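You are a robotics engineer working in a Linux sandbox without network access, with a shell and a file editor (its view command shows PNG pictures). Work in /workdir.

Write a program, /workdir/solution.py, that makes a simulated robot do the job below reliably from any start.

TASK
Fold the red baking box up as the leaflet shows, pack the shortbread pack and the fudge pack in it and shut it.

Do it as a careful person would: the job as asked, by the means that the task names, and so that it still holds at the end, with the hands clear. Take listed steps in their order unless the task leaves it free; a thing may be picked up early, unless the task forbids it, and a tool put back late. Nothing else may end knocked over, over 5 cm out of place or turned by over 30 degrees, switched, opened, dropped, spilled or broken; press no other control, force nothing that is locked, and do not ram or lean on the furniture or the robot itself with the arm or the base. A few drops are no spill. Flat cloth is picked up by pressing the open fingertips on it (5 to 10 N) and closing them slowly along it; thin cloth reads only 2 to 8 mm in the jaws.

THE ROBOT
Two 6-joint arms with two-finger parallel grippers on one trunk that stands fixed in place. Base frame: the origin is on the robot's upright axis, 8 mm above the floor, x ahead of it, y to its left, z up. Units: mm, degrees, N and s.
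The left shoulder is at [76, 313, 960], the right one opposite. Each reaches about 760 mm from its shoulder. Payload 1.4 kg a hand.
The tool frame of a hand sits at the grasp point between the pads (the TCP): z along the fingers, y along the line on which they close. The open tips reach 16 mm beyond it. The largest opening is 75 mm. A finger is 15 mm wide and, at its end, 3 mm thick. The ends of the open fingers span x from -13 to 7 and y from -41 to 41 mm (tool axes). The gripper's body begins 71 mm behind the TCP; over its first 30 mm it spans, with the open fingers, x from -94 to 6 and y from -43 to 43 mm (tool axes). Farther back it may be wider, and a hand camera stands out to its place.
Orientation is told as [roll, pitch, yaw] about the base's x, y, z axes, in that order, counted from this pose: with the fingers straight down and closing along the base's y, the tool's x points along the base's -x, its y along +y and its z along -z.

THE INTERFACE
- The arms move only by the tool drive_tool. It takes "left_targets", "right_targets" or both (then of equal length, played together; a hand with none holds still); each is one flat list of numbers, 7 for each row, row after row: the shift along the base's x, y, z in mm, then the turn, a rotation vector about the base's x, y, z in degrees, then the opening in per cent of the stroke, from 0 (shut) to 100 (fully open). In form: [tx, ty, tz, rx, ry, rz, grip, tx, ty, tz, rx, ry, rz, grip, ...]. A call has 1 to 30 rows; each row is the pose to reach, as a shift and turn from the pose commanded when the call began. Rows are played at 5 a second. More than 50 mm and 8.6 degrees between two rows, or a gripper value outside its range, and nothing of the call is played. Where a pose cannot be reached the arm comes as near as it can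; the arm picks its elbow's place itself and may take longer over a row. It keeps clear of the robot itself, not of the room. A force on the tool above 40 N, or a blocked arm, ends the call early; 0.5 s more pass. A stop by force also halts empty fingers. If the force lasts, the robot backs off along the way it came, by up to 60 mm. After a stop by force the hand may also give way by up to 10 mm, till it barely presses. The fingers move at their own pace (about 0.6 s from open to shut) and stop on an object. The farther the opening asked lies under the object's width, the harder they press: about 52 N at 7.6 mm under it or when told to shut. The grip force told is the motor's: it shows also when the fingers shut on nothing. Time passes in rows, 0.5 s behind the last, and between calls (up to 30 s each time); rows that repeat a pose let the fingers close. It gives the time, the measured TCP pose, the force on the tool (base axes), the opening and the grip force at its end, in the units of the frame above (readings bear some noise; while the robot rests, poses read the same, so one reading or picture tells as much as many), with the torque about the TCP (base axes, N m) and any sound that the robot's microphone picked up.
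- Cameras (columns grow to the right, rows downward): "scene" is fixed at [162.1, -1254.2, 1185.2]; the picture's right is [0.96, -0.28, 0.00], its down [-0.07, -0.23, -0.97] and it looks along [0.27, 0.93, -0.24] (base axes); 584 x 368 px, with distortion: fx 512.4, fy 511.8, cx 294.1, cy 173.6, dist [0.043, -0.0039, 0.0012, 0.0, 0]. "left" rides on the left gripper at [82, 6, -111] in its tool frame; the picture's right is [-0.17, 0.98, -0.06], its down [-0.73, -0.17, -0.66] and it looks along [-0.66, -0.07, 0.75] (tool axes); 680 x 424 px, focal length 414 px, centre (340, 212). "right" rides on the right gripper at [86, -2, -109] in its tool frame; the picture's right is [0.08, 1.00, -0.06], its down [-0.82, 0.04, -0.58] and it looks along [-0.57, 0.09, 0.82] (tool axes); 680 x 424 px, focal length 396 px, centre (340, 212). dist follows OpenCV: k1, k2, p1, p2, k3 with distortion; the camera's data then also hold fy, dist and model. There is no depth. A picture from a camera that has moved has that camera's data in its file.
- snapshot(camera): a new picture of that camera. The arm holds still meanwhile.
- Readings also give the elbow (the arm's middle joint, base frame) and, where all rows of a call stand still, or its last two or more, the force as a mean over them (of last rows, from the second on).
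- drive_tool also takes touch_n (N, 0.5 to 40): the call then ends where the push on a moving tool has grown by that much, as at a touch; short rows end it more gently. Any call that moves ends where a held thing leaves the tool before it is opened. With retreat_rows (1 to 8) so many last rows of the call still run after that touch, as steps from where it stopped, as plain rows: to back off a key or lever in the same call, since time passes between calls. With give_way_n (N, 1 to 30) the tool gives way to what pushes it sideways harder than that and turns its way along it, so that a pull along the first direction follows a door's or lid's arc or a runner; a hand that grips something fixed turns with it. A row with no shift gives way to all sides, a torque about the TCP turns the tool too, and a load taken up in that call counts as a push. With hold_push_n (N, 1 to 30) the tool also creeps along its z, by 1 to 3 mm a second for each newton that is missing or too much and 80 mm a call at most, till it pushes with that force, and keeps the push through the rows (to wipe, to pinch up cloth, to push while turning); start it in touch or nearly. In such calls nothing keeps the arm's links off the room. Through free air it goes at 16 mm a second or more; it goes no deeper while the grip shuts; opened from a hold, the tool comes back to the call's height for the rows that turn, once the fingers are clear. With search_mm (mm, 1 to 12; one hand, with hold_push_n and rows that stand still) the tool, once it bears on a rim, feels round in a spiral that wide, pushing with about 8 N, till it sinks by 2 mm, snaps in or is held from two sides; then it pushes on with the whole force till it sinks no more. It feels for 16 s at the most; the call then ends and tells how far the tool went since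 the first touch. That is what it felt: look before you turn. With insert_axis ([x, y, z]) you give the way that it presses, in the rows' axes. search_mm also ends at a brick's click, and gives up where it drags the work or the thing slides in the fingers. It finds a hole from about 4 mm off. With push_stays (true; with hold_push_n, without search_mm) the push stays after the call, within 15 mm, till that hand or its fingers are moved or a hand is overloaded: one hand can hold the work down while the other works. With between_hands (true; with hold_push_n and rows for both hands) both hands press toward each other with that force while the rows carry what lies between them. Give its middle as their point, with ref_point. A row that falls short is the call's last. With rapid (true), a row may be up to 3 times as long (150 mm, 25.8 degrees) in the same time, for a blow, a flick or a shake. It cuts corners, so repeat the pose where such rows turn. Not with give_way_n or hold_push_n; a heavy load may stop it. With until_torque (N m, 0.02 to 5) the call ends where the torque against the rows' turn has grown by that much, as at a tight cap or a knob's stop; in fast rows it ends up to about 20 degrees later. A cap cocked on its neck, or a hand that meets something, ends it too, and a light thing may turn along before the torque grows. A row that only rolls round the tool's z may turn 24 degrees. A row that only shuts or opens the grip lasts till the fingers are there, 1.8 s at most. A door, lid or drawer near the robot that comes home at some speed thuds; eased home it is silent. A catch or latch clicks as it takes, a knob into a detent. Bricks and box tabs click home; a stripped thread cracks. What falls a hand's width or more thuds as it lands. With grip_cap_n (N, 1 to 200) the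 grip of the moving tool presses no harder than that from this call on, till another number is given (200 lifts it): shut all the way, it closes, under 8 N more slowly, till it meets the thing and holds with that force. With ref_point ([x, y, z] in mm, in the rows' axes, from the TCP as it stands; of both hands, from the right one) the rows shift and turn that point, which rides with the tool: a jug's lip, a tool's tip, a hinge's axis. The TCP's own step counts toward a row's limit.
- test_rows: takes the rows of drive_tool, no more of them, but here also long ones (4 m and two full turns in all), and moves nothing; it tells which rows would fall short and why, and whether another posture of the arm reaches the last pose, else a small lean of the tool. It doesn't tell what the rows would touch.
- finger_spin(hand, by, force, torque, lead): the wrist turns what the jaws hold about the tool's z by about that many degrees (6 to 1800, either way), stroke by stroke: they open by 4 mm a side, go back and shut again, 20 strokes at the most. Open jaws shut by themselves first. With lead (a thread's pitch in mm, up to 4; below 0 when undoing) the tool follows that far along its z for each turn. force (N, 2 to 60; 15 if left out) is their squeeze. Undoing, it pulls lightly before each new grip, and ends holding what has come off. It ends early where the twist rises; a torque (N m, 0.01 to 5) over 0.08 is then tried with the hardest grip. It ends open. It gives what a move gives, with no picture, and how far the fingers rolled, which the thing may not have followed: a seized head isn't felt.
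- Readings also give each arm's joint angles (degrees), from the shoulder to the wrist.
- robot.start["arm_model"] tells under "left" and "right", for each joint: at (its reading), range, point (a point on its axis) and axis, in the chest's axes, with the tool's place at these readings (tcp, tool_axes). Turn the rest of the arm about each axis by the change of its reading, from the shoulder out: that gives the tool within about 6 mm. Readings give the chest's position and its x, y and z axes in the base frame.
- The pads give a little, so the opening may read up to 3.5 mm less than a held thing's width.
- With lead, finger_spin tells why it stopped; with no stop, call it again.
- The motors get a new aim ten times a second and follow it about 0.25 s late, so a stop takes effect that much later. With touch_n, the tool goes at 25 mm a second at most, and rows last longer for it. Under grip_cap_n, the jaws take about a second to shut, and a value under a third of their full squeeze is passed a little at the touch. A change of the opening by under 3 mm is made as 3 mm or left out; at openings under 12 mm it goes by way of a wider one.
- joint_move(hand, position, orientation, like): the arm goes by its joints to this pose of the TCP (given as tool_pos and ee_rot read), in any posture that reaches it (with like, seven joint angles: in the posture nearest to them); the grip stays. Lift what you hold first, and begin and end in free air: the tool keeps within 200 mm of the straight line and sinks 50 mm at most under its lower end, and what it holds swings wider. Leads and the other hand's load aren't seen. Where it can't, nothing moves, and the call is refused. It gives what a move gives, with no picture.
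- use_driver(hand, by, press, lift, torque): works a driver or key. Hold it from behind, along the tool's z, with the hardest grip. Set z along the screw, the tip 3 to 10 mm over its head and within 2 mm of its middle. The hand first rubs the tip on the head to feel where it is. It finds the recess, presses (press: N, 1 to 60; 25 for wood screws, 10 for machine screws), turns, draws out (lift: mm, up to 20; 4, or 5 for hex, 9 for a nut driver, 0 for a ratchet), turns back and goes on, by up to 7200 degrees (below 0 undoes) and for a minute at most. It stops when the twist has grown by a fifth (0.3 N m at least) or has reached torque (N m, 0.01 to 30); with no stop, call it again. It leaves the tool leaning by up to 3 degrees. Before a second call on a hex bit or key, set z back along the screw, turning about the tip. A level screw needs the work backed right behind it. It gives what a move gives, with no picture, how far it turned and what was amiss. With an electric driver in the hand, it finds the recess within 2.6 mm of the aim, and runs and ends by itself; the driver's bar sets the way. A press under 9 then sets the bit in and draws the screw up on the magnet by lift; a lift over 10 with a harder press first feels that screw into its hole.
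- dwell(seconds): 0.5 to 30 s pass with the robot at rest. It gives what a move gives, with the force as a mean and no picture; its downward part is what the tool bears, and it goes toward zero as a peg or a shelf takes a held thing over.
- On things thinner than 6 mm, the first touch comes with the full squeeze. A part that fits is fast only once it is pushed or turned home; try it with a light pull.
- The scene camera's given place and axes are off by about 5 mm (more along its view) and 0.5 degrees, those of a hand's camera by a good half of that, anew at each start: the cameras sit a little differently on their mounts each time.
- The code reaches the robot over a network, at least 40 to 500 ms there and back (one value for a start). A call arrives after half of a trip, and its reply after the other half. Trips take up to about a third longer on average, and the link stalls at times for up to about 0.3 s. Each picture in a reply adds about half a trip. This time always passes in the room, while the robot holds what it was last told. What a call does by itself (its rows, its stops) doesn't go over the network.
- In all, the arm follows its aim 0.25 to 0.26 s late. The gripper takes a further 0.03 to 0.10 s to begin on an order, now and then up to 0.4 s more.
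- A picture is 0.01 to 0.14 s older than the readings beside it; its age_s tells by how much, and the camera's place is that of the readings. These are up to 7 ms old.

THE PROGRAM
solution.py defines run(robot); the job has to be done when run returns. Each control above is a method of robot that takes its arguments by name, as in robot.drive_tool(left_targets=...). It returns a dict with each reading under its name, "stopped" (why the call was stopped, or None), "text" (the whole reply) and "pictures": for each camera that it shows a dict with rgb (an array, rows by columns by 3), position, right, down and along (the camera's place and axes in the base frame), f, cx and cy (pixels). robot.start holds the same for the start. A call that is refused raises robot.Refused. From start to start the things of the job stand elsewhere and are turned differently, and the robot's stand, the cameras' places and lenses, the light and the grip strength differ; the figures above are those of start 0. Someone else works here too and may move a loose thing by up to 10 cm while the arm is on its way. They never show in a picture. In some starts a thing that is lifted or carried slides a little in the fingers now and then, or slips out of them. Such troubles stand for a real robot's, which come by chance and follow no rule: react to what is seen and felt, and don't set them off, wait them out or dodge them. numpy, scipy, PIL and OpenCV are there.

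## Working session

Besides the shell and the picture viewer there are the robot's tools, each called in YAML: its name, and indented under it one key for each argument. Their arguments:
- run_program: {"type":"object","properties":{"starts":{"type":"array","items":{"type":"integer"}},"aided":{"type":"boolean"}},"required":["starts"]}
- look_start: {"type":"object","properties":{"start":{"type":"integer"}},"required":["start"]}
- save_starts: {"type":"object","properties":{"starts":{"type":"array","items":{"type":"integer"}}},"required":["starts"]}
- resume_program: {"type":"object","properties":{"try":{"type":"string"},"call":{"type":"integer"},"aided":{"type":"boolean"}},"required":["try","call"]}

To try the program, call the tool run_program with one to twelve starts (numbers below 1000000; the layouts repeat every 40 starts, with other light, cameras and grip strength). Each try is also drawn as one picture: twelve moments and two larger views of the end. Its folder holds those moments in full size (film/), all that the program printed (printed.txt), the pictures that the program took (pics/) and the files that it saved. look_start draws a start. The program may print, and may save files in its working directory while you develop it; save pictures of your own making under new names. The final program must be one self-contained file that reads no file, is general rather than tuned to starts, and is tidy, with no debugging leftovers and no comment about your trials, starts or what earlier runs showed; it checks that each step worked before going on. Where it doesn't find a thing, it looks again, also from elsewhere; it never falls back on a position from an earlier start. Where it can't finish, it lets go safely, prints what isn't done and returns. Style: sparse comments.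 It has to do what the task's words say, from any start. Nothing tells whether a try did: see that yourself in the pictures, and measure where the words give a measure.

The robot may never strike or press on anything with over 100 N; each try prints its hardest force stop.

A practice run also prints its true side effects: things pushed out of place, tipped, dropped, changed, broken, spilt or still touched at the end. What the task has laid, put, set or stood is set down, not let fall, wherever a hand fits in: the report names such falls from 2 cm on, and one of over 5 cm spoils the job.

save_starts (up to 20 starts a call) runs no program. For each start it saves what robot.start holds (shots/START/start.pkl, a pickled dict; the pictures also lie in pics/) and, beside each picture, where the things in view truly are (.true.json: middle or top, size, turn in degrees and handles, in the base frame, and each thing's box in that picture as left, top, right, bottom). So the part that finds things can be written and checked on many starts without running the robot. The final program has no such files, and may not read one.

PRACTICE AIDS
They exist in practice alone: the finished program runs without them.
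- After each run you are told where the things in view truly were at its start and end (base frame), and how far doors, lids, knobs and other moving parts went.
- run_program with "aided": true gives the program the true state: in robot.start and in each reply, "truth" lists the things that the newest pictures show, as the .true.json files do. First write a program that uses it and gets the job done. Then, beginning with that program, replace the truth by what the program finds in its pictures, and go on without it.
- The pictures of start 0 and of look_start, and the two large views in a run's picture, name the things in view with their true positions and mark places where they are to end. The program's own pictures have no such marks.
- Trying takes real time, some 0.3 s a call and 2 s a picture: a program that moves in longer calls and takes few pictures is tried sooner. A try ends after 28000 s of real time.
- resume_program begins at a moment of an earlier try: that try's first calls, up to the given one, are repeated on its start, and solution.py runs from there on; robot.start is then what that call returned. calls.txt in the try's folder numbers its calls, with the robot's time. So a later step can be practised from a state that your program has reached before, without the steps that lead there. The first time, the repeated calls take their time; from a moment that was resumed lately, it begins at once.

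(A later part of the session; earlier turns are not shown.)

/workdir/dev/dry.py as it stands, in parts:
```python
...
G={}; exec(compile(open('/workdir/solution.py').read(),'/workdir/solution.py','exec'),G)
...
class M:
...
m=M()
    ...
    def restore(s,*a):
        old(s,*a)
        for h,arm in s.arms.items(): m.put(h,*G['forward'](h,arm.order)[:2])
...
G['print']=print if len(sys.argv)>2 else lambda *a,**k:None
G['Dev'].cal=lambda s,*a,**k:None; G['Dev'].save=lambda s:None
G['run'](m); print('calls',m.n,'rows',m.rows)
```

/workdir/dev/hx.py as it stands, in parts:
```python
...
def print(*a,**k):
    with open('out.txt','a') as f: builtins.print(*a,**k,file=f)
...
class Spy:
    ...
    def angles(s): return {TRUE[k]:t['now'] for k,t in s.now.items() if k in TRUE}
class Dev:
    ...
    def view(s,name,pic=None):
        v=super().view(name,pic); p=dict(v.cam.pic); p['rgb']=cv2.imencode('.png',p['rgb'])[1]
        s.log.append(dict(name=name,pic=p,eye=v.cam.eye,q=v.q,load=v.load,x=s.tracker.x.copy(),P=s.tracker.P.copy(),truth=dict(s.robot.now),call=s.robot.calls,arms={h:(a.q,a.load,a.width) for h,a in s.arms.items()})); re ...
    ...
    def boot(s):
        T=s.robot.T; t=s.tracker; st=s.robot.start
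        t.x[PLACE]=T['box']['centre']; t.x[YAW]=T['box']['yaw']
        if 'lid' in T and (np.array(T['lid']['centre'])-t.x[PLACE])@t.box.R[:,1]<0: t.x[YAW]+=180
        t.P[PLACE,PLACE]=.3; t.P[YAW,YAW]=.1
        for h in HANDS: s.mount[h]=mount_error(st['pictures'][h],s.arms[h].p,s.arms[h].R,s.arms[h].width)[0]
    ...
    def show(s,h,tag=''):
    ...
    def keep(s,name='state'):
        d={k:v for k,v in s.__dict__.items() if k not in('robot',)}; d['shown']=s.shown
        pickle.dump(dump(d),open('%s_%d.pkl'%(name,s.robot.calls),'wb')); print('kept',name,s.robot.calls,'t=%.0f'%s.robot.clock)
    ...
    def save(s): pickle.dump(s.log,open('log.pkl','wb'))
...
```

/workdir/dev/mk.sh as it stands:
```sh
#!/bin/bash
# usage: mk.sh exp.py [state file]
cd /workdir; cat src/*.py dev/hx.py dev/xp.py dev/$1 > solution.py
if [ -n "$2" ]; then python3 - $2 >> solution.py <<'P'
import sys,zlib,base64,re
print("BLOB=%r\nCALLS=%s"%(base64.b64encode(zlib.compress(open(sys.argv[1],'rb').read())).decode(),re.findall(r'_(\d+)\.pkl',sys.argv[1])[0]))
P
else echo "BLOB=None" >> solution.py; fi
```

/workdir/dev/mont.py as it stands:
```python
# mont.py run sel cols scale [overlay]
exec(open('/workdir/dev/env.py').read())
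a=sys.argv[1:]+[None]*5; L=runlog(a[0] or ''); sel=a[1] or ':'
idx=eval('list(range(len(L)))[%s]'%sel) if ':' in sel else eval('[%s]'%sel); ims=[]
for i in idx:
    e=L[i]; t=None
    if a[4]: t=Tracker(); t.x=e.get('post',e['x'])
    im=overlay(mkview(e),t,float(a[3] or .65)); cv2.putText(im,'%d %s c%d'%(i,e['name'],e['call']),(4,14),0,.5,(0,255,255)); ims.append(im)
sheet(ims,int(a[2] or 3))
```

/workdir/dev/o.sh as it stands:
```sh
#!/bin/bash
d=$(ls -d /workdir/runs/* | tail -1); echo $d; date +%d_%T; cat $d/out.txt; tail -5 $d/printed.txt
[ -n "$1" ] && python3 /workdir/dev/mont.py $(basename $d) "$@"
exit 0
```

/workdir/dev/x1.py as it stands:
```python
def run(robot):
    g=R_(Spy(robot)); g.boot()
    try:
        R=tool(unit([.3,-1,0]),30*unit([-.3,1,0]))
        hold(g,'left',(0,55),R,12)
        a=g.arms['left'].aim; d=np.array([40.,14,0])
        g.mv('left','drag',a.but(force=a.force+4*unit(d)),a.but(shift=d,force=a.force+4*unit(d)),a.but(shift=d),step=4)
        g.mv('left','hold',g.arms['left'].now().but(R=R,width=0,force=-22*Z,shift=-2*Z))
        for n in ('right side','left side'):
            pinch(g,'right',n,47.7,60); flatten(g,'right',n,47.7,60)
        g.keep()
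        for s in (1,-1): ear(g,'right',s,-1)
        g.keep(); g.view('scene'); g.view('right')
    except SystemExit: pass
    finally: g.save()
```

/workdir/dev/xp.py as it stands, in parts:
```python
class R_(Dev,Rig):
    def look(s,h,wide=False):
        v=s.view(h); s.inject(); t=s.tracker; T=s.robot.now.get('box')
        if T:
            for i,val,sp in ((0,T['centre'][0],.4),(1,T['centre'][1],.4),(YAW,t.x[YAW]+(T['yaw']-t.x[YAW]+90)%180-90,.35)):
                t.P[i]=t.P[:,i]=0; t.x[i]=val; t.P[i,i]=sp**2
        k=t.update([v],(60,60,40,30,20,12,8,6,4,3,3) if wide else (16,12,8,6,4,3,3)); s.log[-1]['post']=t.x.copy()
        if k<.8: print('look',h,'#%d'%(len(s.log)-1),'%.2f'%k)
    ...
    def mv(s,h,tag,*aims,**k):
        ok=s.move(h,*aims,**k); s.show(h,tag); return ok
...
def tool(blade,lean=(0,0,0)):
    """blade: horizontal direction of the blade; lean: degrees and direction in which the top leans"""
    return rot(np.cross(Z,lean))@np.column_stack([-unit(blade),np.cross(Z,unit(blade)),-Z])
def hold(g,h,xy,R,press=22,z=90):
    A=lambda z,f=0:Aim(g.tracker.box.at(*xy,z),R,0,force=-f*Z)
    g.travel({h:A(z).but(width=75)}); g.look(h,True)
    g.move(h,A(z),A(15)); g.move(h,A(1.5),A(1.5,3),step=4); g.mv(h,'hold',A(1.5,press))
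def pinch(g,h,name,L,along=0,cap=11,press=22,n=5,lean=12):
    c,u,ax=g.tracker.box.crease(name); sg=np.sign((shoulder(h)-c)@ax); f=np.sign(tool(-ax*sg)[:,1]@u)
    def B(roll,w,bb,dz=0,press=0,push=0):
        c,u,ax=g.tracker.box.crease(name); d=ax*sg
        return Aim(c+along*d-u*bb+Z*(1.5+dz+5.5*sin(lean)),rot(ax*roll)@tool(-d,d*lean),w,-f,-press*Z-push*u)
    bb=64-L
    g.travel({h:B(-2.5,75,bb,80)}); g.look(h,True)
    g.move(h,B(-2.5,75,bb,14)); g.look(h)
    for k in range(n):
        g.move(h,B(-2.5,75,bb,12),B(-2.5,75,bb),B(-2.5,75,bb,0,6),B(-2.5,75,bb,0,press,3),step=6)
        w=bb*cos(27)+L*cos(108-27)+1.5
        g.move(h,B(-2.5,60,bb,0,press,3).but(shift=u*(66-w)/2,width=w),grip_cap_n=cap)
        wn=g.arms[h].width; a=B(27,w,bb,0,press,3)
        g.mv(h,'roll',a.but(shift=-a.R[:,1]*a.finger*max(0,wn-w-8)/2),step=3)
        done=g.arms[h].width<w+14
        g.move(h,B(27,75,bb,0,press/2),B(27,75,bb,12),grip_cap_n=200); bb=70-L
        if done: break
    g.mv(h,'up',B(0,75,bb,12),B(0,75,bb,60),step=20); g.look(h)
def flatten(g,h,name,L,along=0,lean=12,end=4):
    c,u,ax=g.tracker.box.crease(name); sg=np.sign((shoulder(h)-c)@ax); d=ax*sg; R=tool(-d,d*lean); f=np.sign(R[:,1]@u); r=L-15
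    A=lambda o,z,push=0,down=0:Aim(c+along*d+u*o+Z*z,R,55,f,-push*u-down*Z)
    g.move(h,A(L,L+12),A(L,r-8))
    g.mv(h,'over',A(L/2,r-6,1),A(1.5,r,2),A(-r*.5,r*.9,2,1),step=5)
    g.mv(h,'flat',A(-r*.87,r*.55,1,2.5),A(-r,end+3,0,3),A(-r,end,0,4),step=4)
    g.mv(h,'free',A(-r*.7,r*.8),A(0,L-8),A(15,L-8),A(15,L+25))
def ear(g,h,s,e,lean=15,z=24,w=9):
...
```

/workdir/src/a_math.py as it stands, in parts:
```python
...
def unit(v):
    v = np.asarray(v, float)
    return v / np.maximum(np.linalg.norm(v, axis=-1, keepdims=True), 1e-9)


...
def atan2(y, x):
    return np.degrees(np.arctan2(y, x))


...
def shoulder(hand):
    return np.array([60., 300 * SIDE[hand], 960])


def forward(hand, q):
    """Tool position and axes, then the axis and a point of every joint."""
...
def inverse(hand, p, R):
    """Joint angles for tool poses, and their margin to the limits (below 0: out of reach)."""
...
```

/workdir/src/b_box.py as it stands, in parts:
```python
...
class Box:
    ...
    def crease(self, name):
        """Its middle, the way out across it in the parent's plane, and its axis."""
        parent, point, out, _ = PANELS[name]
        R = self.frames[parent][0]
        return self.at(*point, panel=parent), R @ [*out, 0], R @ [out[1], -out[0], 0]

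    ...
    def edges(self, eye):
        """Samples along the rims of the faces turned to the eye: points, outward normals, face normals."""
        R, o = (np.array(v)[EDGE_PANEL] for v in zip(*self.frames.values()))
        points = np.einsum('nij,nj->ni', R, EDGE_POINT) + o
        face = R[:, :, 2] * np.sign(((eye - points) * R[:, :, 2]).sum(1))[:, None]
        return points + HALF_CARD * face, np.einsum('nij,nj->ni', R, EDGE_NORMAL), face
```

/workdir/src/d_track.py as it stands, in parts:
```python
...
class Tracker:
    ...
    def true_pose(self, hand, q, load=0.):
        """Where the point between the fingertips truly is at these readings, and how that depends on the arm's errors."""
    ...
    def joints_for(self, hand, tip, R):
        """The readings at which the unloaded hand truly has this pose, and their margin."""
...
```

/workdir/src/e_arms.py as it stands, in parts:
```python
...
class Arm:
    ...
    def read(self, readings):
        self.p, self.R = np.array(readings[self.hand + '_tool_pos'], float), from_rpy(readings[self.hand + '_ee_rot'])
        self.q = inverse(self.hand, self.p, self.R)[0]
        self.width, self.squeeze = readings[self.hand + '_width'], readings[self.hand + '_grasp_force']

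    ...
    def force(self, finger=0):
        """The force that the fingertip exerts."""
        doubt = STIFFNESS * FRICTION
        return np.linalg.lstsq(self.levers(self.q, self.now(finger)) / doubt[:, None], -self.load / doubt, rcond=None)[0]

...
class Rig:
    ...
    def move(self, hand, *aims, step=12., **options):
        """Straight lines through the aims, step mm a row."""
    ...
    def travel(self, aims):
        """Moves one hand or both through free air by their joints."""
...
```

run_program:
  starts: [51]
  aided: true

```text
start 51: the program ran to its end; ended at 108 s after 54 calls; force stops 0; side effects: baking box is still touched; picture: runs/040_start51/film.png
truly, at the start (base frame, mm): red baking box middle [349.0, -44.0, 743.0], turned 1.0 degrees; shortbread pack middle [352.0, -476.0, 751.0], turned 47.0 degrees; red baking box inside top [349.0, -42.0, 744.0], turned 1.0 degrees; fudge pack middle [570.0, 185.0, 751.0], turned 167.0 degrees; red baking box inner wall middle [352.0, -214.0, 743.0], turned to 0.0 degrees (shut 90.0, open 0.0); red baking box wall top middle [351.0, -187.0, 743.0], turned to -0.0 degrees (shut 90.0, open 0.0); red baking box front wall middle [351.0, -160.0, 743.0], turned to -0.0 degrees (shut 90.0, open 0.0); red baking box left front ear middle [241.0, -163.0, 743.0], turned to -0.0 degrees (shut 90.0, open 0.0); red baking box lid flap middle [343.0, 288.0, 743.0], turned to 0.0 degrees (shut 90.0, open 0.0); red baking box right front ear middle [462.0, -160.0, 743.0], turned to -0.0 degrees (shut 90.0, open 0.0); red baking box left side middle [238.0, -46.0, 743.0], turned to 0.0 degrees (shut 90.0, open 0.0); red baking box right side middle [460.0, -42.0, 743.0], turned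 to 0.0 degrees (shut 90.0, open 0.0); red baking box left lid wing middle [244.0, 184.0, 743.0], turned to 0.0 degrees (shut 90.0, open 0.0); red baking box lid middle [345.0, 182.0, 743.0], turned to 0.0 degrees (shut 90.0, open 0.0); leaflet middle [650.0, -171.0, 874.0], turned -89.0 degrees; red baking box right lid wing middle [446.0, 187.0, 743.0], turned to 0.0 degrees (shut 90.0, open 0.0)
truly, at the end (base frame, mm): red baking box middle [363.0, -41.0, 743.0], turned 1.0 degrees; shortbread pack middle [352.0, -476.0, 751.0], turned 47.0 degrees; red baking box inside top [363.0, -39.0, 744.0], turned 1.0 degrees; fudge pack middle [570.0, 185.0, 751.0], turned 167.0 degrees; red baking box back wall middle [361.0, 75.0, 743.0], turned to 0.0 degrees (shut 90.0, open 0.0); red baking box left front ear middle [255.0, -160.0, 743.0], turned to 0.0 degrees (shut 90.0, open 0.0); red baking box left back ear middle [250.0, 72.0, 743.0], turned to 0.0 degrees (shut 90.0, open 0.0); red baking box front wall middle [365.0, -157.0, 743.0], turned to 0.1 degrees (shut 90.0, open 0.0); red baking box left side middle [252.0, -43.0, 743.0], turned to 0.1 degrees (shut 90.0, open 0.0); red baking box right back ear middle [471.0, 76.0, 743.0], turned to 0.0 degrees (shut 90.0, open 0.0); red baking box wall top middle [366.0, -184.0, 743.0], turned to -0.0 degrees (shut 90.0, open 0.0); red baking box right side middle [474.0, -39.0, 743.0], turned to 0.0 degrees (shut 90.0, open 0.0); red baking box inner wall middle [366.0, -211.0, 743.0], turned to -0.0 degrees (shut 90.0, open 0.0); red baking box lid middle [359.0, 185.0, 743.0], turned to -0.0 degrees (shut 90.0, open 0.0); red baking box left lid wing middle [258.0, 187.0, 743.0], turned to 0.0 degrees (shut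 90.0, open 0.0); red baking box right front ear middle [476.0, -156.0, 743.0], turned to 0.0 degrees (shut 90.0, open 0.0)
truly, parts that move: red baking box inner wall turns from 90 (shut) to 0 (open) degrees: 0 at the start, 0 to 0 on the way, -0 at the end; red baking box wall top turns from 90 (shut) to 0 (open) degrees: -0 at the start, -0 to -0 on the way, -0 at the end; red baking box front wall turns from 90 (shut) to 0 (open) degrees: -0 at the start, -0 to 0.1 on the way, 0.1 at the end; red baking box left front ear turns from 90 (shut) to 0 (open) degrees: -0 at the start, -0 to -0 on the way, 0 at the end; red baking box lid flap turns from 90 (shut) to 0 (open) degrees: 0 at the start, 0 to 0 on the way, 0 at the end; red baking box right front ear turns from 90 (shut) to 0 (open) degrees: -0 at the start, -0 to -0 on the way, 0 at the end; red baking box left side turns from 90 (shut) to 0 (open) degrees: 0 at the start, 0 to 0.1 on the way, 0.1 at the end; red baking box right side turns from 90 (shut) to 0 (open) degrees: 0 at the start, 0 to 0.1 on the way, 0 at the end
```

```bash
cd /workdir/dev; ./o.sh -4: 2 .8
```

```text
/workdir/runs/040_start51
04_14:03:36
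5 hold l at (-2 55 6) e (-2 0 4) r (0 0 -0) F (0.8 -1.2 -14.7) |18 w0/35 
6 drag l at (15 60 6) e (-25 -8 4) r (-2 6 -1) F (3.5 -0.5 -18.0) |17 w0/34  dB(14 3 -0 0 0)
7 hold l at (12 60 5) e (-3 -0 1) r (-0 0 -0) F (-0.1 0.6 -22.3) |21 w0/35  dB(14 3 -0 0 0)
15 roll r at (70 -63 6) e (-16 -3 -5) r (-1 3 1) F (-2.1 -0.3 -24.4) |22 w28/0 
17 up r at (65 -61 61) e (1 -1 -2) r (-0 0 -0) F (0.0 0.2 -0.3) |5 w75/0 
20 over r at (67 -70 29) e (-3 -10 -1) r (-0 1 -2) F (-1.6 0.8 -0.0) |9 w55/0 
21 flat r at (67 -65 26) e (13 -5 22) r (3 -0 -3) F (2.0 0.2 -11.3) |21 w55/0 
22 free r at (102 -61 71) e (1 -1 -1) r (0 0 0) F (0.0 -0.1 0.4) |2 w55/0 
29 roll r at (-74 -62 6) e (12 -2 -4) r (-1 -3 0) F (2.8 0.7 -20.9) |25 w24/0 
31 up r at (-63 -60 63) e (2 -0 1) r (0 -0 -0) F (-0.3 0.0 0.9) |3 w75/0 
34 over r at (-89 -66 32) e (-19 -6 3) r (-1 3 4) F (4.1 0.8 -1.2) |15 w54/0 
35 flat r at (-58 -65 5) e (-4 -5 1) r (0 1 1) F (0.3 0.2 -5.2) |11 w55/0 
36 free r at (-97 -64 73) e (4 -4 -0) r (-1 -1 -0) F (-0.7 0.7 -0.4) |4 w55/0 
kept state 36 t=74
40 in1 r at (57 -127 19) e (-15 -3 -5) r (-1 3 -0) F (-0.0 0.3 1.3) |6 w30/0 
41 in2 r at (46 -101 23) e (0 -1 -1) r (-0 0 0) F (0.0 0.1 0.4) |4 w70/0 
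42 in3 r at (47 -58 24) e (-0 -0 -0) r (0 0 0) F (0.0 -0.1 -0.3) |3 w73/0 
43 squeeze r at (79 -56 24) e (-0 0 0) r (-0 0 -0) F (0.1 0.0 -0.2) |2 w8/0 
44 free r at (44 -116 79) e (-0 -1 -1) r (-0 -0 0) F (-0.0 0.0 0.6) |3 w75/0 
48 in1 r at (-62 -120 26) e (10 4 2) r (1 -2 0) F (0.7 -0.3 0.1) |3 w30/0 
49 in2 r at (-45 -102 23) e (1 -2 -1) r (-0 -0 -0) F (-0.3 0.3 1.0) |3 w70/0 
50 in3 r at (-48 -60 22) e (-1 -2 -2) r (-0 1 -0) F (0.0 0.2 1.0) |3 w73/0 
51 squeeze r at (-78 -56 24) e (1 -0 -0) r (0 -0 0) F (-0.2 -0.0 0.6) |2 w9/0 
52 free r at (-43 -116 81) e (1 -1 1) r (-0 -0 -0) F (0.2 0.2 -0.9) |2 w75/0 
kept state 52 t=107
```

```bash
cd /workdir/dev; cat > ../src/f_room.py <<'E'


# ---------------------------------------------------------------- room for the hands

# Balls that fill a hand: place in tool axes from the fingertips, radius, and the finger that they ride on.
BALLS = np.array([(x, y, -91, 16, 0) for x in (-80, -56, -32, -8) for y in (-36, -12, 12, 36)]
                 + [(-44, 0, -121, 32, 0), (-44, 0, -156, 32, 0), (-44, 0, -191, 38, 0), (90, 0, -134, 18, 0), (40, 0, -131, 10, 0)]
                 + [(x, s * y, z, r, s) for s in (1, -1) for x, y, z, r in (
                     (0, 1, -5, 5), (-5, 3, -18, 8), (-5, 4, -36, 10), (-22, 4, -36, 10), (-6, 8, -62, 13), (-35, 8, -58, 13), (-65, 10, -72, 13))])
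RADII = np.r_[BALLS[:, 3], [38] * 4]


def hand_balls(hand, aim):
    q, _ = inverse(hand, aim.tip - aim.R @ TIP, aim.R)
    _, _, _, joints = forward(hand, q)
    forearm = np.linspace(joints[3], joints[2], 5)[:4]
    return np.vstack([(BALLS[:, :3] + np.outer(BALLS[:, 4], Y) * aim.width / 2) @ aim.R.T + aim.tip, forearm])


def gap_to_block(balls, middle, R, half):
    beyond = abs((balls - middle) @ R) - half
    return (np.linalg.norm(np.maximum(beyond, 0), axis=1) + np.minimum(beyond.max(1), 0) - RADII).min()


def gap_to_trunk(balls):
    return min(gap_to_block(balls, [0, 0, 880], np.eye(3), [145, 420, 40]), gap_to_block(balls, [0, 0, 700], np.eye(3), [70, 70, 900]))


def gap_between(balls, others):
    return (np.linalg.norm(balls[:, None] - others, axis=2) - RADII[:, None] - RADII).min()
E
python3 - <<'E'
s=open('dry.py').read()
s=s.replace("G['Dev'].cal=","""G['R_'].look=lambda s,*a,**k:None
last={}; worst={}
def check(g,h,a):
    B=G['hand_balls'](h,a); last[h]=B; o=G['OTHER'][h]; r=G['RADII']; b=g.tracker.box
    if o not in last: last[o]=G['hand_balls'](o,g.arms[o].aim or g.arms[o].now())
    big=r>10.5; d={'trunk':G['gap_to_trunk'](B)-10,'hand':G['gap_between'](B,last[o]),'table':(B[:,2]-r)[big].min()-b.origin[2]+10,'joint':g.tracker.joints_for(h,a.tip,a.R)[1]+12}
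    P=b.edges(B[0])[0]; D=np.linalg.norm(P[:,None]-B[big],axis=2)-r[big]; d['box']=D.min()+12
    for k,v in d.items(): worst[k]=min(worst.get(k,99),v)
def wrapf(name):
    f=getattr(G['Rig'],name)
    def w(g,*a,**k):
        worst.clear(); G['_g']=g
        if name=='travel':
            for h,aim in a[0].items():
                arm=g.arms[h]; q0=arm.q; q1=g.tracker.joints_for(h,aim.tip,aim.R)[0]
                for t in np.linspace(0,1,15): check(g,h,G['Aim'](*g.tracker.true_pose(h,q0+(q1-q0)*t)[:2],aim.width))
        r=f(g,*a,**k); bad={k:round(v-{'trunk':-10,'hand':0,'table':10}.get(k,12)) for k,v in worst.items() if v<18}
        if bad:
            import traceback; print(' ',m.n,name,[(x.name,x.lineno) for x in traceback.extract_stack() if 'solution' in x.filename and x.name!='mv'][-1],a[0] if name=='move' else list(a[0]),bad)
        return r
    setattr(G['Rig'],name,w)
wrapf('move'); wrapf('travel'); oo=G['Arm'].orders
def orders(arm,aims):
    for a in aims: check(G['_g'],arm.hand,a)
    return oo(arm,aims)
G['Arm'].orders=orders; on=G['Arm'].now
G['Arm'].now=lambda arm,finger=0: G['Aim'](arm.aim.tip+arm.aim.R[:,1]*finger*arm.aim.width/2,arm.aim.R,arm.aim.width,finger) if arm.aim else on(arm,finger)
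G['Dev'].cal=""")
open('dry.py','w').write(s)
E
./mk.sh x1.py; python3 dry.py 11
```

```text
  12 move ('pinch', 760) right {'hand': 11}
  13 move ('pinch', 762) right {'hand': 7}
  14 move ('pinch', 764) right {'hand': 10}
  16 move ('flatten', 769) right {'hand': 8}
  17 move ('flatten', 770) right {'hand': 5}
  18 move ('flatten', 771) right {'hand': 5}
  27 move ('flatten', 769) right {'hand': 12}
  28 move ('flatten', 770) right {'hand': 5}
  29 move ('flatten', 771) right {'hand': 5}
  35 move ('ear', 780) right {'hand': 16}
calls 45 rows 320
```

```bash
cd /workdir/dev; python3 - <<'E'
s=open('xp.py').read()
s=s.replace("B(-2.5,75,bb,12),B(-2.5,75,bb),B(-2.5,75,bb,0,6),B(-2.5,75,bb,0,press,3)","B(-2.5,75,bb,12),B(-2.5,75,bb),B(r0,75,bb,0,6),B(r0,75,bb,0,press,3)").replace("g.move(h,B(-2.5,60,bb","g.mv(h,'squeeze',B(r0,60,bb").replace("n=5,lean=12)","n=5,lean=12,r0=-5)")
s=s.replace("        wn=g.arms[h].width; a=","        if k==0 and g.arms[h].width<45: g.view(h); raise SystemExit\n        wn=g.arms[h].width; a=")
s+='''def drag(g,h,goal):
    a=g.arms[h].aim; d=np.r_[goal-g.tracker.box.origin[:2],0]; p=g.arms[h].now().point+d
    for k in range(3):
        d=(p-g.arms[h].now().point)*[1,1,0]
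        if np.linalg.norm(d)<4: break
        g.mv(h,'drag',g.arms[h].aim.but(shift=d,force=a.force+5*unit(d)),step=6)
    g.mv(h,'hold',g.arms[h].now().but(R=a.R,width=0,force=-22*Z,shift=-2*Z))
'''
open('xp.py','w').write(s)
E
cat > x1.py <<'E'
def run(robot):
    g=R_(Spy(robot)); g.boot()
    try:
        hold(g,'left',(0,118),tool(unit([.3,-1,0]),30*unit([-.3,1,0])),10); drag(g,'left',[390,-25]); g.keep()
        for n,lean in (('right side',12),('left side',0)):
            pinch(g,'right',n,47.7,50,lean=lean); flatten(g,'right',n,47.7,50)
        g.keep()
        for s in (1,-1): ear(g,'right',s,-1)
        g.keep(); g.view('scene'); g.view('right')
    except SystemExit: pass
    finally: g.save()
E
./mk.sh x1.py; sed -i 's/m.cur\[h+._width.\]=r\[6\]\*.75/m.cur[h+"_width"]=max(r[6]*.75,64*(k.get("grip_cap_n",200)<20))/' dry.py; python3 dry.py 11
```

```text
calls 45 rows 315
```

run_program:
  starts: [51]
  aided: true

```text
start 51: the program ran to its end; ended at 110 s after 55 calls; force stops 0; side effects: baking box back is still touched; picture: runs/041_start51/film.png
truly, at the start (base frame, mm): red baking box middle [349.0, -44.0, 743.0], turned 1.0 degrees; shortbread pack middle [352.0, -476.0, 751.0], turned 47.0 degrees; red baking box inside top [349.0, -42.0, 744.0], turned 1.0 degrees; fudge pack middle [570.0, 185.0, 751.0], turned 167.0 degrees; red baking box inner wall middle [352.0, -214.0, 743.0], turned to 0.0 degrees (shut 90.0, open 0.0); red baking box wall top middle [351.0, -187.0, 743.0], turned to -0.0 degrees (shut 90.0, open 0.0); red baking box front wall middle [351.0, -160.0, 743.0], turned to -0.0 degrees (shut 90.0, open 0.0); red baking box left front ear middle [241.0, -163.0, 743.0], turned to -0.0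 degrees (shut 90.0, open 0.0); red baking box lid flap middle [343.0, 288.0, 743.0], turned to 0.0 degrees (shut 90.0, open 0.0); red baking box right front ear middle [462.0, -160.0, 743.0], turned to -0.0 degrees (shut 90.0, open 0.0); red baking box left side middle [238.0, -46.0, 743.0], turned to 0.0 degrees (shut 90.0, open 0.0); red baking box right side middle [460.0, -42.0, 743.0], turned to 0.0 degrees (shut 90.0, open 0.0); red baking box left lid wing middle [244.0, 184.0, 743.0], turned to 0.0 degrees (shut 90.0, open 0.0); red baking box lid middle [345.0, 182.0, 743.0], turned to 0.0 degrees (shut 90.0, open 0.0); leaflet middle [650.0, -171.0, 874.0], turned -89.0 degrees; red baking box right lid wing middle [446.0, 187.0, 743.0], turned to 0.0 degrees (shut 90.0, open 0.0)
truly, at the end (base frame, mm): red baking box middle [383.0, -33.0, 743.0], turned 1.0 degrees; shortbread pack middle [352.0, -476.0, 751.0], turned 47.0 degrees; red baking box inside top [383.0, -31.0, 744.0], turned 1.0 degrees; fudge pack middle [575.0, 186.0, 751.0], turned 167.0 degrees; red baking box back wall middle [382.0, 83.0, 743.0], turned to -0.0 degrees (shut 90.0, open 0.0); red baking box lid middle [381.0, 194.0, 743.0], turned to 0.2 degrees (shut 90.0, open 0.0); red baking box left front ear middle [274.0, -151.0, 743.0], turned to -0.0 degrees (shut 90.0, open 0.0); red baking box right back ear middle [493.0, 84.0, 743.0], turned to 0.0 degrees (shut 90.0, open 0.0); red baking box left back ear middle [272.0, 81.0, 743.0], turned to 0.0 degrees (shut 90.0, open 0.0); red baking box front wall middle [385.0, -148.0, 743.0], turned to -0.0 degrees (shut 90.0, open 0.0); red baking box wall top middle [385.0, -176.0, 743.0], turned to 0.0 degrees (shut 90.0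, open 0.0); red baking box inner wall middle [385.0, -203.0, 743.0], turned to -0.0 degrees (shut 90.0, open 0.0); red baking box left lid wing middle [280.0, 196.0, 743.0], turned to 0.0 degrees (shut 90.0, open 0.0); red baking box left side middle [273.0, -34.0, 743.0], turned to 0.0 degrees (shut 90.0, open 0.0); red baking box right side middle [494.0, -31.0, 743.0], turned to 0.0 degrees (shut 90.0, open 0.0); red baking box lid flap middle [380.0, 300.0, 743.0], turned to -0.0 degrees (shut 90.0, open 0.0)
truly, parts that move: red baking box inner wall turns from 90 (shut) to 0 (open) degrees: 0 at the start, 0 to 0 on the way, -0 at the end; red baking box wall top turns from 90 (shut) to 0 (open) degrees: -0 at the start, -0 to -0 on the way, 0 at the end; red baking box front wall turns from 90 (shut) to 0 (open) degrees: -0 at the start, -0 to -0 on the way, -0 at the end; red baking box left front ear turns from 90 (shut) to 0 (open) degrees: -0 at the start, -0 to -0 on the way, -0 at the end; red baking box lid flap turns from 90 (shut) to 0 (open) degrees: 0 at the start, 0 to 0 on the way, -0 at the end; red baking box right front ear turns from 90 (shut) to 0 (open) degrees: -0 at the start, -0 to -0 on the way, -0 at the end; red baking box left side turns from 90 (shut) to 0 (open) degrees: 0 at the start, 0 to 0 on the way, 0 at the end; red baking box right side turns from 90 (shut) to 0 (open) degrees: 0 at the start, 0 to 0 on the way, 0 at the end
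```

```bash
cd /workdir/dev; ./o.sh -4: 2 .8
```

```text
/workdir/runs/041_start51
04_14:06:47
5 hold l at (-1 120 6) e (-1 2 4) r (0 1 0) F (1.4 -2.3 -15.8) |18 w0/35 
6 drag l at (31 133 5) e (-11 -4 4) r (-2 3 -0) F (7.0 1.0 -16.9) |19 w0/34  dB(26 8 -0 -1 0)
7 drag l at (42 137 5) e (-10 -5 4) r (-2 2 -0) F (6.1 2.4 -14.1) |17 w0/35  dB(34 10 -0 0 0)
8 hold l at (40 136 5) e (-2 -2 2) r (-1 0 -0) F (0.1 0.1 -24.5) |23 w0/35  dB(34 10 -0 0 0)
kept state 8 t=15
15 squeeze r at (81 -49 5) e (-10 0 3) r (-1 -3 1) F (-5.0 0.2 -19.8) |22 w58/7 
16 roll r at (83 -52 6) e (1 -2 -2) r (-0 0 0) F (-4.9 -0.3 -19.5) |19 w21/0 
18 up r at (64 -51 62) e (-0 -1 -1) r (-0 0 0) F (0.1 0.2 -0.3) |7 w75/0 
21 over r at (51 -57 20) e (-20 -7 -10) r (-2 4 -0) F (-0.3 0.6 -0.2) |7 w55/0 
22 flat r at (43 -57 4) e (-11 -7 -0) r (-2 2 -0) F (1.6 0.9 -7.0) |11 w55/0 
23 free r at (101 -50 72) e (-0 -0 -0) r (-0 0 -0) F (0.2 0.1 -0.4) |2 w55/0 
29 squeeze r at (-78 -52 3) e (14 -2 2) r (-0 3 0) F (5.7 0.3 -19.8) |26 w67/7 
30 roll r at (-79 -51 5) e (7 -1 -4) r (-0 -1 1) F (3.1 0.5 -20.9) |23 w25/0 
32 up r at (-63 -51 60) e (2 -1 -1) r (0 -0 0) F (-0.7 0.4 2.0) |2 w75/0 
35 over r at (-54 -45 29) e (16 5 0) r (1 -3 0) F (0.3 -0.2 -0.1) |3 w55/0 
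36 flat r at (-52 -50 4) e (2 -0 -0) r (-0 -0 0) F (-0.2 0.2 -4.1) |6 w55/0 
37 free r at (-101 -52 72) e (1 -2 -1) r (0 0 -0) F (-0.1 -0.0 0.3) |2 w55/0 
kept state 37 t=76
41 in1 r at (57 -127 19) e (-15 -3 -5) r (-1 3 -0) F (-0.1 0.3 1.6) |5 w30/0 
42 in2 r at (42 -102 24) e (-4 -2 0) r (-0 1 -0) F (0.4 0.3 -0.3) |4 w70/0 
43 in3 r at (47 -58 25) e (-0 -0 1) r (0 0 0) F (0.0 0.0 -0.3) |5 w73/0 
44 squeeze r at (78 -57 23) e (-1 -1 -1) r (-0 0 -0) F (-0.0 0.1 0.4) |3 w8/0 
45 free r at (43 -115 78) e (-1 -0 -2) r (-0 0 -0) F (0.1 0.1 0.1) |2 w75/0 
49 in1 r at (-60 -120 25) e (12 4 1) r (1 -2 0) F (0.6 -0.2 -0.1) |5 w30/0 
50 in2 r at (-46 -103 22) e (0 -3 -2) r (-0 0 -0) F (-0.5 0.2 2.1) |2 w70/0 
51 in3 r at (-47 -59 23) e (0 -1 -1) r (0 0 0) F (-0.3 -0.2 1.7) |4 w72/0 
52 squeeze r at (-78 -57 23) e (1 -1 -1) r (-0 0 -0) F (-0.0 0.2 0.1) |3 w10/0 
53 free r at (-44 -115 80) e (0 -0 0) r (0 -0 -0) F (-0.0 -0.0 0.1) |4 w75/0 
kept state 53 t=109
```

```bash
cd /workdir/dev; python3 - <<'E'
s=open('xp.py').read()
s=s[:s.index('def pinch')]+'''def pinch(g,h,name,L,along=0,cap=11,press=22,n=5,lean=12,r0=-4):
    c,u,ax=g.tracker.box.crease(name); sg=np.sign((shoulder(h)-c)@ax); f=np.sign(tool(-ax*sg)[:,1]@u)
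    def B(roll,w,bb,dz=0,press=0,push=0):
        c,u,ax=g.tracker.box.crease(name); d=ax*sg
        return Aim(c+along*d-u*bb+Z*(1.5+dz+5.5*sin(lean)),rot(ax*roll)@tool(-d,d*lean),w,-f,-press*Z-push*u)
    W=74; b0=W-L
    g.travel({h:B(-2.5,W,b0-8,80)}); g.look(h,True)
    g.move(h,B(-2.5,W,b0-8,14)); g.look(h)
    for k in range(n):
        s=g.robot.angles().get(name,10*k); r=r0 if s<6 else -1
        g.mv(h,'land',B(-2.5,W,b0-8,12),B(r,W,b0-8),B(r,W,b0-8,0,5),B(r,W,b0,0,5,3.5),B(r,W,b0,0,5,3.5),B(r,W,b0,0,press,3.5),step=6)
        c,u,ax=g.tracker.box.crease(name); bb=(c-g.arms[h].now(-f).point)@u
        w=bb*cos(27)+L*cos(100-27)+1.5; wn=bb+L*cos(s)
        def S(roll): a=B(roll,w,bb,0,press,3.5); return a.but(shift=-a.R[:,1]*a.finger*max(0,wn-w-roll/3)/2)
        g.mv(h,'squeeze',S(r),S(r),grip_cap_n=cap,step=30)
        g.mv(h,'roll',*[S(r+j) for j in range(5)],S(27),step=3)
        done=g.arms[h].width<w+14 and k
        g.move(h,B(27,W,bb,0,press/2),B(27,W,bb,12),grip_cap_n=200)
        if done: break
    g.mv(h,'up',B(0,W,b0-8,12),B(0,W,b0-8,60),step=20); g.look(h)
    if g.shown.get(name,0)<4: raise SystemExit
'''+s[s.index('def flatten'):]
open('xp.py','w').write(s)
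E
cat > x1.py <<'E'
def run(robot):
    g=R_(Spy(robot)); g.restore(BLOB,CALLS)
    try:
        for n,lean in (('right side',12),('left side',12)):
            pinch(g,'right',n,47.7,50,lean=lean); flatten(g,'right',n,47.7,50)
        g.keep()
        for s in (1,-1): ear(g,'right',s,-1)
        g.keep(); g.view('scene'); g.view('right')
    except SystemExit: pass
    finally: g.save()
E
./mk.sh x1.py runs/041_start51/state_8.pkl; python3 dry.py 11
```

```text
calls 12 rows 96
```

resume_program:
  try: "041_start51"
  call: 8
  aided: true

```text
start 51: the program ran to its end; ended at 165 s after 67 calls; force stops 0; side effects: baking box back is still touched; picture: runs/042_start51/film.png
truly, at the start (base frame, mm): red baking box middle [349.0, -44.0, 743.0], turned 1.0 degrees; shortbread pack middle [352.0, -476.0, 751.0], turned 47.0 degrees; red baking box inside top [349.0, -42.0, 744.0], turned 1.0 degrees; fudge pack middle [570.0, 185.0, 751.0], turned 167.0 degrees; red baking box inner wall middle [352.0, -214.0, 743.0], turned to 0.0 degrees (shut 90.0, open 0.0); red baking box wall top middle [351.0, -187.0, 743.0], turned to -0.0 degrees (shut 90.0, open 0.0); red baking box front wall middle [351.0, -160.0, 743.0], turned to -0.0 degrees (shut 90.0, open 0.0); red baking box left front ear middle [241.0, -163.0, 743.0], turned to -0.0 degrees (shut 90.0, open 0.0); red baking box lid flap middle [343.0, 288.0, 743.0], turned to 0.0 degrees (shut 90.0, open 0.0); red baking box right front ear middle [462.0, -160.0, 743.0], turned to -0.0 degrees (shut 90.0, open 0.0); red baking box left side middle [238.0, -46.0, 743.0], turned to 0.0 degrees (shut 90.0, open 0.0); red baking box right side middle [460.0, -42.0, 743.0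], turned to 0.0 degrees (shut 90.0, open 0.0); red baking box left lid wing middle [244.0, 184.0, 743.0], turned to 0.0 degrees (shut 90.0, open 0.0); red baking box lid middle [345.0, 182.0, 743.0], turned to 0.0 degrees (shut 90.0, open 0.0); leaflet middle [650.0, -171.0, 874.0], turned -89.0 degrees; red baking box right lid wing middle [446.0, 187.0, 743.0], turned to 0.0 degrees (shut 90.0, open 0.0)
truly, at the end (base frame, mm): red baking box middle [384.0, -33.0, 743.0], turned 1.0 degrees; shortbread pack middle [352.0, -476.0, 751.0], turned 47.0 degrees; red baking box inside top [384.0, -31.0, 744.0], turned 1.0 degrees; fudge pack middle [575.0, 186.0, 751.0], turned 167.0 degrees; red baking box back wall middle [382.0, 83.0, 743.0], turned to -0.0 degrees (shut 90.0, open 0.0); red baking box left front ear middle [280.0, -151.0, 758.0], turned to -1.5 degrees (shut 90.0, open 0.0); red baking box lid middle [381.0, 193.0, 743.0], turned to 0.2 degrees (shut 90.0, open 0.0); red baking box right back ear middle [488.0, 83.0, 758.0], turned to 0.5 degrees (shut 90.0, open 0.0); red baking box left back ear middle [278.0, 81.0, 759.0], turned to 1.3 degrees (shut 90.0, open 0.0); red baking box front wall middle [385.0, -149.0, 743.0], turned to 0.1 degrees (shut 90.0, open 0.0); red baking box wall top middle [385.0, -176.0, 743.0], turned to -0.0 degrees (shut 90.0, open 0.0); red baking box inner wall middle [385.0, -203.0, 743.0], turned to -0.0 degrees (shut 90.0, open 0.0); red baking box right lid wing middle [482.0, 198.0, 743.0], turned to 0.1 degrees (shut 90.0, open 0.0); red baking box left lid wing middle [281.0, 196.0, 743.0], turned to 0.0 degrees (shut 90.0, open 0.0); red baking box left side middle [279.0, -34.0, 759.0], turned to 40.4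 degrees (shut 90.0, open 0.0); red baking box right side middle [489.0, -32.0, 758.0], turned to 38.2 degrees (shut 90.0, open 0.0)
truly, parts that move: red baking box inner wall turns from 90 (shut) to 0 (open) degrees: 0 at the start, 0 to 0 on the way, -0 at the end; red baking box wall top turns from 90 (shut) to 0 (open) degrees: -0 at the start, -0 to -0 on the way, -0 at the end; red baking box front wall turns from 90 (shut) to 0 (open) degrees: -0 at the start, -0 to 0.1 on the way, 0.1 at the end; red baking box left front ear turns from 90 (shut) to 0 (open) degrees: -0 at the start, -3 to -0 on the way, -1.5 at the end; red baking box lid flap turns from 90 (shut) to 0 (open) degrees: 0 at the start, 0 to 0 on the way, -0 at the end; red baking box right front ear turns from 90 (shut) to 0 (open) degrees: -0 at the start, -4 to -0 on the way, -1.6 at the end; red baking box left side turns from 90 (shut) to 0 (open) degrees: 0 at the start, 0 to 93.5 on the way, 40.4 at the end; red baking box right side turns from 90 (shut) to 0 (open) degrees: 0 at the start, 0 to 93.4 on the way, 38.2 at the end
```

```bash
cd /workdir/dev; ./o.sh -4: 2 .8
```

```text
/workdir/runs/042_start51
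04_14:10:47
14 land r at (66 -49 6) e (5 1 4) r (-1 -2 0) F (-3.8 0.2 -21.4) |21 w75/0 
15 squeeze r at (72 -51 5) e (-11 -1 4) r (-1 -2 1) F (-5.2 0.5 -22.0) |23 w65/5 
16 roll r at (79 -52 7) e (2 -2 -1) r (0 -2 0) F (-6.7 0.1 -18.8) |20 w52/7  RS=35.7
18 land r at (63 -49 5) e (3 1 3) r (0 -1 -0) F (-3.8 -0.1 -21.7) |23 w74/0  RS=12.6
19 squeeze r at (65 -48 6) e (-16 2 4) r (0 0 -0) F (-4.9 0.0 -23.6) |24 w67/11 
20 roll r at (67 -51 7) e (-7 -1 -1) r (0 -0 0) F (-4.7 0.1 -22.0) |23 w58/6  RS=53.2
22 land r at (64 -49 5) e (4 1 3) r (0 -1 0) F (-3.9 -0.2 -21.1) |23 w74/0  RS=23.6
23 squeeze r at (64 -49 5) e (-15 1 3) r (0 1 -0) F (-4.8 -0.0 -23.2) |24 w64/11 
24 roll r at (70 -51 7) e (-4 -1 -1) r (1 -0 -0) F (-4.9 0.0 -21.1) |22 w51/7  RS=64.1
26 land r at (63 -49 5) e (3 1 3) r (0 -1 0) F (-3.8 -0.1 -21.1) |22 w73/0  RS=29.4
27 squeeze r at (64 -49 5) e (-14 1 3) r (0 1 -0) F (-4.7 -0.0 -23.2) |25 w62/3 
28 roll r at (70 -51 7) e (-2 -1 0) r (0 -0 -0) F (-4.6 0.1 -22.1) |22 w46/7  RS=72.5
30 up r at (70 -50 60) e (1 0 -2) r (-0 0 -0) F (0.1 0.1 -0.5) |2 w74/0  RS=34.1
33 over r at (95 -53 39) e (25 -3 10) r (0 -5 -0) F (-4.9 0.7 -0.7) |11 w55/2  RS=79.6 LBE=0.6
34 flat r at (86 -48 12) e (32 2 8) r (1 -7 -0) F (-4.4 0.1 -1.1) |6 w55/2  RS=93.4
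35 free r at (101 -50 71) e (-0 0 -1) r (-0 0 -0) F (0.1 0.1 -0.2) |3 w55/0  RS=49.4 RBE=0.5 LBE=1.2
40 land r at (-67 -52 3) e (-7 -2 1) r (-1 2 -0) F (5.0 0.1 -25.7) |30 w74/2 
41 squeeze r at (-75 -51 5) e (10 -1 4) r (0 1 -0) F (6.2 -0.2 -24.1) |25 w65/5 
42 roll r at (-82 -51 6) e (-3 -1 -2) r (-1 2 0) F (5.3 -0.2 -22.1) |26 w50/8  LS=34.3
44 land r at (-58 -49 4) e (2 1 2) r (-0 -0 -0) F (3.8 0.2 -24.2) |26 w73/0  LS=11.9
45 squeeze r at (-59 -49 4) e (17 1 2) r (0 -1 -0) F (4.9 -0.2 -22.2) |28 w72/9  LS=11.4
46 roll r at (-61 -47 6) e (8 3 -2) r (-0 -0 -0) F (4.9 -0.2 -21.9) |27 w64/7  LS=55.4
48 land r at (-54 -48 5) e (6 2 2) r (1 -1 0) F (3.0 0.1 -20.9) |24 w73/0  LS=24.8
49 squeeze r at (-54 -47 4) e (15 3 2) r (-0 -0 0) F (5.2 -0.1 -23.8) |26 w72/10  LS=25.9
50 roll r at (-57 -47 6) e (7 3 -1) r (0 -1 0) F (3.8 -0.1 -22.8) |25 w51/0  LS=84.4
52 up r at (-66 -50 63) e (2 0 -0) r (0 0 0) F (-0.1 -0.0 0.5) |2 w74/0  LS=43.7
55 over r at (-86 -50 30) e (-16 -0 0) r (-0 3 0) F (3.9 -0.4 -1.6) |8 w55/2  LS=92.8
56 flat r at (-87 -54 10) e (-33 -4 6) r (-1 7 0) F (3.4 -0.2 -6.7) |11 w55/2  LS=93.5
57 free r at (-101 -50 73) e (1 0 0) r (0 0 -0) F (-0.0 -0.1 -0.7) |2 w55/0  LS=51.7 dB(1 -0 0 1 0)
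kept state 57 t=131
61 in1 r at (58 -127 19) e (-14 -3 -5) r (-1 3 -0) F (-0.0 0.3 0.6) |7 w30/0  RFE=-1.5 RS=40.7
62 in2 r at (39 -106 24) e (-7 -6 -0) r (-1 2 -0) F (0.7 0.8 -1.0) |6 w71/0  RFE=-2.8 RS=36.4
63 in3 r at (43 -66 25) e (-4 -8 1) r (-2 1 -1) F (0.2 1.1 -0.6) |6 w73/0  RFE=-1.6 RS=31.7
64 squeeze r at (81 -57 24) e (2 -1 -0) r (-0 -0 0) F (0.0 0.2 -0.7) |2 w9/0  RS=38.2
65 free r at (42 -113 78) e (-2 2 -2) r (1 1 0) F (0.3 -0.4 0.1) |3 w75/0 
69 in1 r at (-62 -120 25) e (10 4 1) r (1 -2 0) F (0.5 -0.4 0.6) |2 w30/0  LFE=-1.5 LS=40.4
70 in2 r at (-42 -103 25) e (4 -3 1) r (-1 -1 -0) F (-0.5 0.8 -0.7) |4 w69/0  LFE=-2.9 LS=37.1
71 in3 r at (-43 -64 25) e (4 -6 1) r (-2 -1 -0) F (-0.4 1.2 -1.2) |6 w72/0  LFE=-1.6 LS=31.7
72 squeeze r at (-79 -57 24) e (0 -1 -0) r (-0 -0 0) F (-0.2 0.3 0.1) |2 w10/0  LS=40.4
73 free r at (-43 -115 81) e (1 0 1) r (-0 0 -0) F (0.4 0.2 -1.5) |2 w75/0 
kept state 73 t=163
```

```bash
cd /workdir/dev; python3 - <<'E'
s=open('xp.py').read()
s=s[:s.index('def pinch')]+'''def pinch(g,h,name,L,along=0,cap=11,press=22,n=2,lean=12,r0=-4):
    c,u,ax=g.tracker.box.crease(name); sg=np.sign((shoulder(h)-c)@ax); f=np.sign(tool(-ax*sg)[:,1]@u)
    def B(roll,w,bb,dz=0,press=0,push=0):
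        c,u,ax=g.tracker.box.crease(name); d=ax*sg
        return Aim(c+along*d-u*bb+Z*(1.5+dz+5.5*sin(lean)),rot(ax*roll)@tool(-d,d*lean),w,-f,-press*Z-push*u)
    W=74; b0=W-L
    g.travel({h:B(-2.5,W,b0-6,80)}); g.look(h,True)
    g.move(h,B(-2.5,W,b0-6,14)); g.look(h)
    for s in (0,11,22,30)[:n]:
        r=r0 if s<6 else -1; b0=W-L*cos(s)
        g.mv(h,'land',B(-2.5,W,b0-6,12),B(r,W,b0-5),B(r,W,b0-4,0,4),B(r,W,b0,0,4,4),B(r,W,b0,0,4,4),B(r,W,b0,0,press,4),step=6)
        c,u,ax=g.tracker.box.crease(name); bb=(c-g.arms[h].now(-f).point)@u
        w=bb*cos(27)+L*cos(100-27)+1.5; wn=bb+L*cos(s)
        def S(roll): a=B(roll,w,bb,0,press,4.5); return a.but(shift=-a.R[:,1]*a.finger*max(0,wn-w-roll/3)/2)
        g.mv(h,'squeeze',S(r),S(r),grip_cap_n=cap,step=30)
        g.mv(h,'roll',*[S(r+j) for j in range(5)],S(27),step=3)
        g.move(h,B(27,W,bb,0,press/2),B(27,W,bb,12),B(0,W,b0-6,12),grip_cap_n=200)
    g.show(h,'up')
def flatten(g,h,name,L,along=0,lean=12,end=4,a=24):
    c,u,ax=g.tracker.box.crease(name); sg=np.sign((shoulder(h)-c)@ax); d=ax*sg; R=tool(-d,d*lean); f=np.sign(R[:,1]@u); r=L-13; arm=g.arms[h]
    P=lambda o,z,F=(0,0,0):Aim(c+along*d+u*o+Z*z,R,60,f,F)
    def A(a,F): return P(L*cos(a)+1.5,L*sin(a)-13,-F*u+.3*F*Z*cos(a)) if a<90 else P(r*cos(a)+1.5*sin(a),r*sin(a)-end*cos(a),F*(-u*sin(a)+Z*cos(a)))
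    g.move(h,P(L*cos(a)+5,L*sin(a)-13)); F=3; t=a
    for k in range(12):
        t0,t=t,min(a+(45 if k==0 else 25),180)
        g.mv(h,'fold%d'%t,*[A(x,F) for x in np.linspace(min(t0,a),t,5)],step=8)
        p=arm.now(f).point-c; o,z=p@u,p[2]
        a=np.degrees(np.arccos(min(1,(o-1.5)/L))) if o>1.5 else atan2(z-end*(o<-15),o-1.5)%360
        if t==180: break
        F=np.clip(arm.force(f)@(-u if a<90 else -u*sin(a)+Z*cos(a)) if a<115 else F*.9,1.5,8)
    g.mv(h,'free',P(-r*.7,r*.8),P(0,L-8),P(15,L-8),P(15,L+25))
    if g.shown.get(name,90)<70: raise SystemExit
'''+s[s.index('def ear'):]
open('xp.py','w').write(s)
E
./mk.sh x1.py runs/041_start51/state_8.pkl; python3 dry.py 11
```

```text
calls 53 rows 360
```

resume_program:
  try: "041_start51"
  call: 8
  aided: true

```text
start 51: the program ran to its end; ended at 77 s after 27 calls; force stops 0; side effects: baking box back is still touched; picture: runs/043_start51/film.png
truly, at the start (base frame, mm): red baking box middle [349.0, -44.0, 743.0], turned 1.0 degrees; shortbread pack middle [352.0, -476.0, 751.0], turned 47.0 degrees; red baking box inside top [349.0, -42.0, 744.0], turned 1.0 degrees; fudge pack middle [570.0, 185.0, 751.0], turned 167.0 degrees; red baking box inner wall middle [352.0, -214.0, 743.0], turned to 0.0 degrees (shut 90.0, open 0.0); red baking box wall top middle [351.0, -187.0, 743.0], turned to -0.0 degrees (shut 90.0, open 0.0); red baking box front wall middle [351.0, -160.0, 743.0], turned to -0.0 degrees (shut 90.0, open 0.0); red baking box left front ear middle [241.0, -163.0, 743.0], turned to -0.0 degrees (shut 90.0, open 0.0); red baking box lid flap middle [343.0, 288.0, 743.0], turned to 0.0 degrees (shut 90.0, open 0.0); red baking box right front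 ear middle [462.0, -160.0, 743.0], turned to -0.0 degrees (shut 90.0, open 0.0); red baking box left side middle [238.0, -46.0, 743.0], turned to 0.0 degrees (shut 90.0, open 0.0); red baking box right side middle [460.0, -42.0, 743.0], turned to 0.0 degrees (shut 90.0, open 0.0); red baking box left lid wing middle [244.0, 184.0, 743.0], turned to 0.0 degrees (shut 90.0, open 0.0); red baking box lid middle [345.0, 182.0, 743.0], turned to 0.0 degrees (shut 90.0, open 0.0); leaflet middle [650.0, -171.0, 874.0], turned -89.0 degrees; red baking box right lid wing middle [446.0, 187.0, 743.0], turned to 0.0 degrees (shut 90.0, open 0.0)
truly, at the end (base frame, mm): red baking box middle [372.0, -33.0, 743.0], turned -3.0 degrees; shortbread pack middle [352.0, -476.0, 751.0], turned 47.0 degrees; red baking box inside top [373.0, -31.0, 745.0], turned -3.0 degrees; fudge pack middle [578.0, 185.0, 751.0], turned 168.0 degrees; red baking box back wall middle [379.0, 83.0, 743.0], turned to -0.0 degrees (shut 90.0, open 0.0); red baking box right side middle [469.0, -39.0, 765.0], turned to 65.4 degrees (shut 90.0, open 0.0); red baking box right front ear middle [462.0, -156.0, 765.0], turned to 0.0 degrees (shut 90.0, open 0.0); red baking box right back ear middle [475.0, 76.0, 765.0], turned to 0.1 degrees (shut 90.0, open 0.0); red baking box lid middle [386.0, 193.0, 743.0], turned to 0.2 degrees (shut 90.0, open 0.0); red baking box left back ear middle [269.0, 88.0, 744.0], turned to 1.3 degrees (shut 90.0, open 0.0); red baking box front wall middle [366.0, -149.0, 743.0], turned to -0.0 degrees (shut 90.0, open 0.0); red baking box right lid wing middle [486.0, 190.0, 743.0], turned to 0.1 degrees (shut 90.0, open 0.0); red baking box left lid wing middle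 [285.0, 202.0, 743.0], turned to 0.0 degrees (shut 90.0, open 0.0); red baking box wall top middle [364.0, -176.0, 743.0], turned to 0.0 degrees (shut 90.0, open 0.0); red baking box inner wall middle [363.0, -203.0, 743.0], turned to -0.0 degrees (shut 90.0, open 0.0); red baking box left side middle [262.0, -27.0, 743.0], turned to 0.0 degrees (shut 90.0, open 0.0)
truly, parts that move: red baking box inner wall turns from 90 (shut) to 0 (open) degrees: 0 at the start, 0 to 0 on the way, -0 at the end; red baking box wall top turns from 90 (shut) to 0 (open) degrees: -0 at the start, -0 to -0 on the way, 0 at the end; red baking box front wall turns from 90 (shut) to 0 (open) degrees: -0 at the start, -0 to -0 on the way, -0 at the end; red baking box left front ear turns from 90 (shut) to 0 (open) degrees: -0 at the start, -0 to -0 on the way, 0 at the end; red baking box lid flap turns from 90 (shut) to 0 (open) degrees: 0 at the start, 0 to 0 on the way, -0 at the end; red baking box right front ear turns from 90 (shut) to 0 (open) degrees: -0 at the start, -0 to -0 on the way, 0 at the end; red baking box left side turns from 90 (shut) to 0 (open) degrees: 0 at the start, 0 to 0 on the way, 0 at the end; red baking box right side turns from 90 (shut) to 0 (open) degrees: 0 at the start, 0 to 120 on the way, 65.4 at the end
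```

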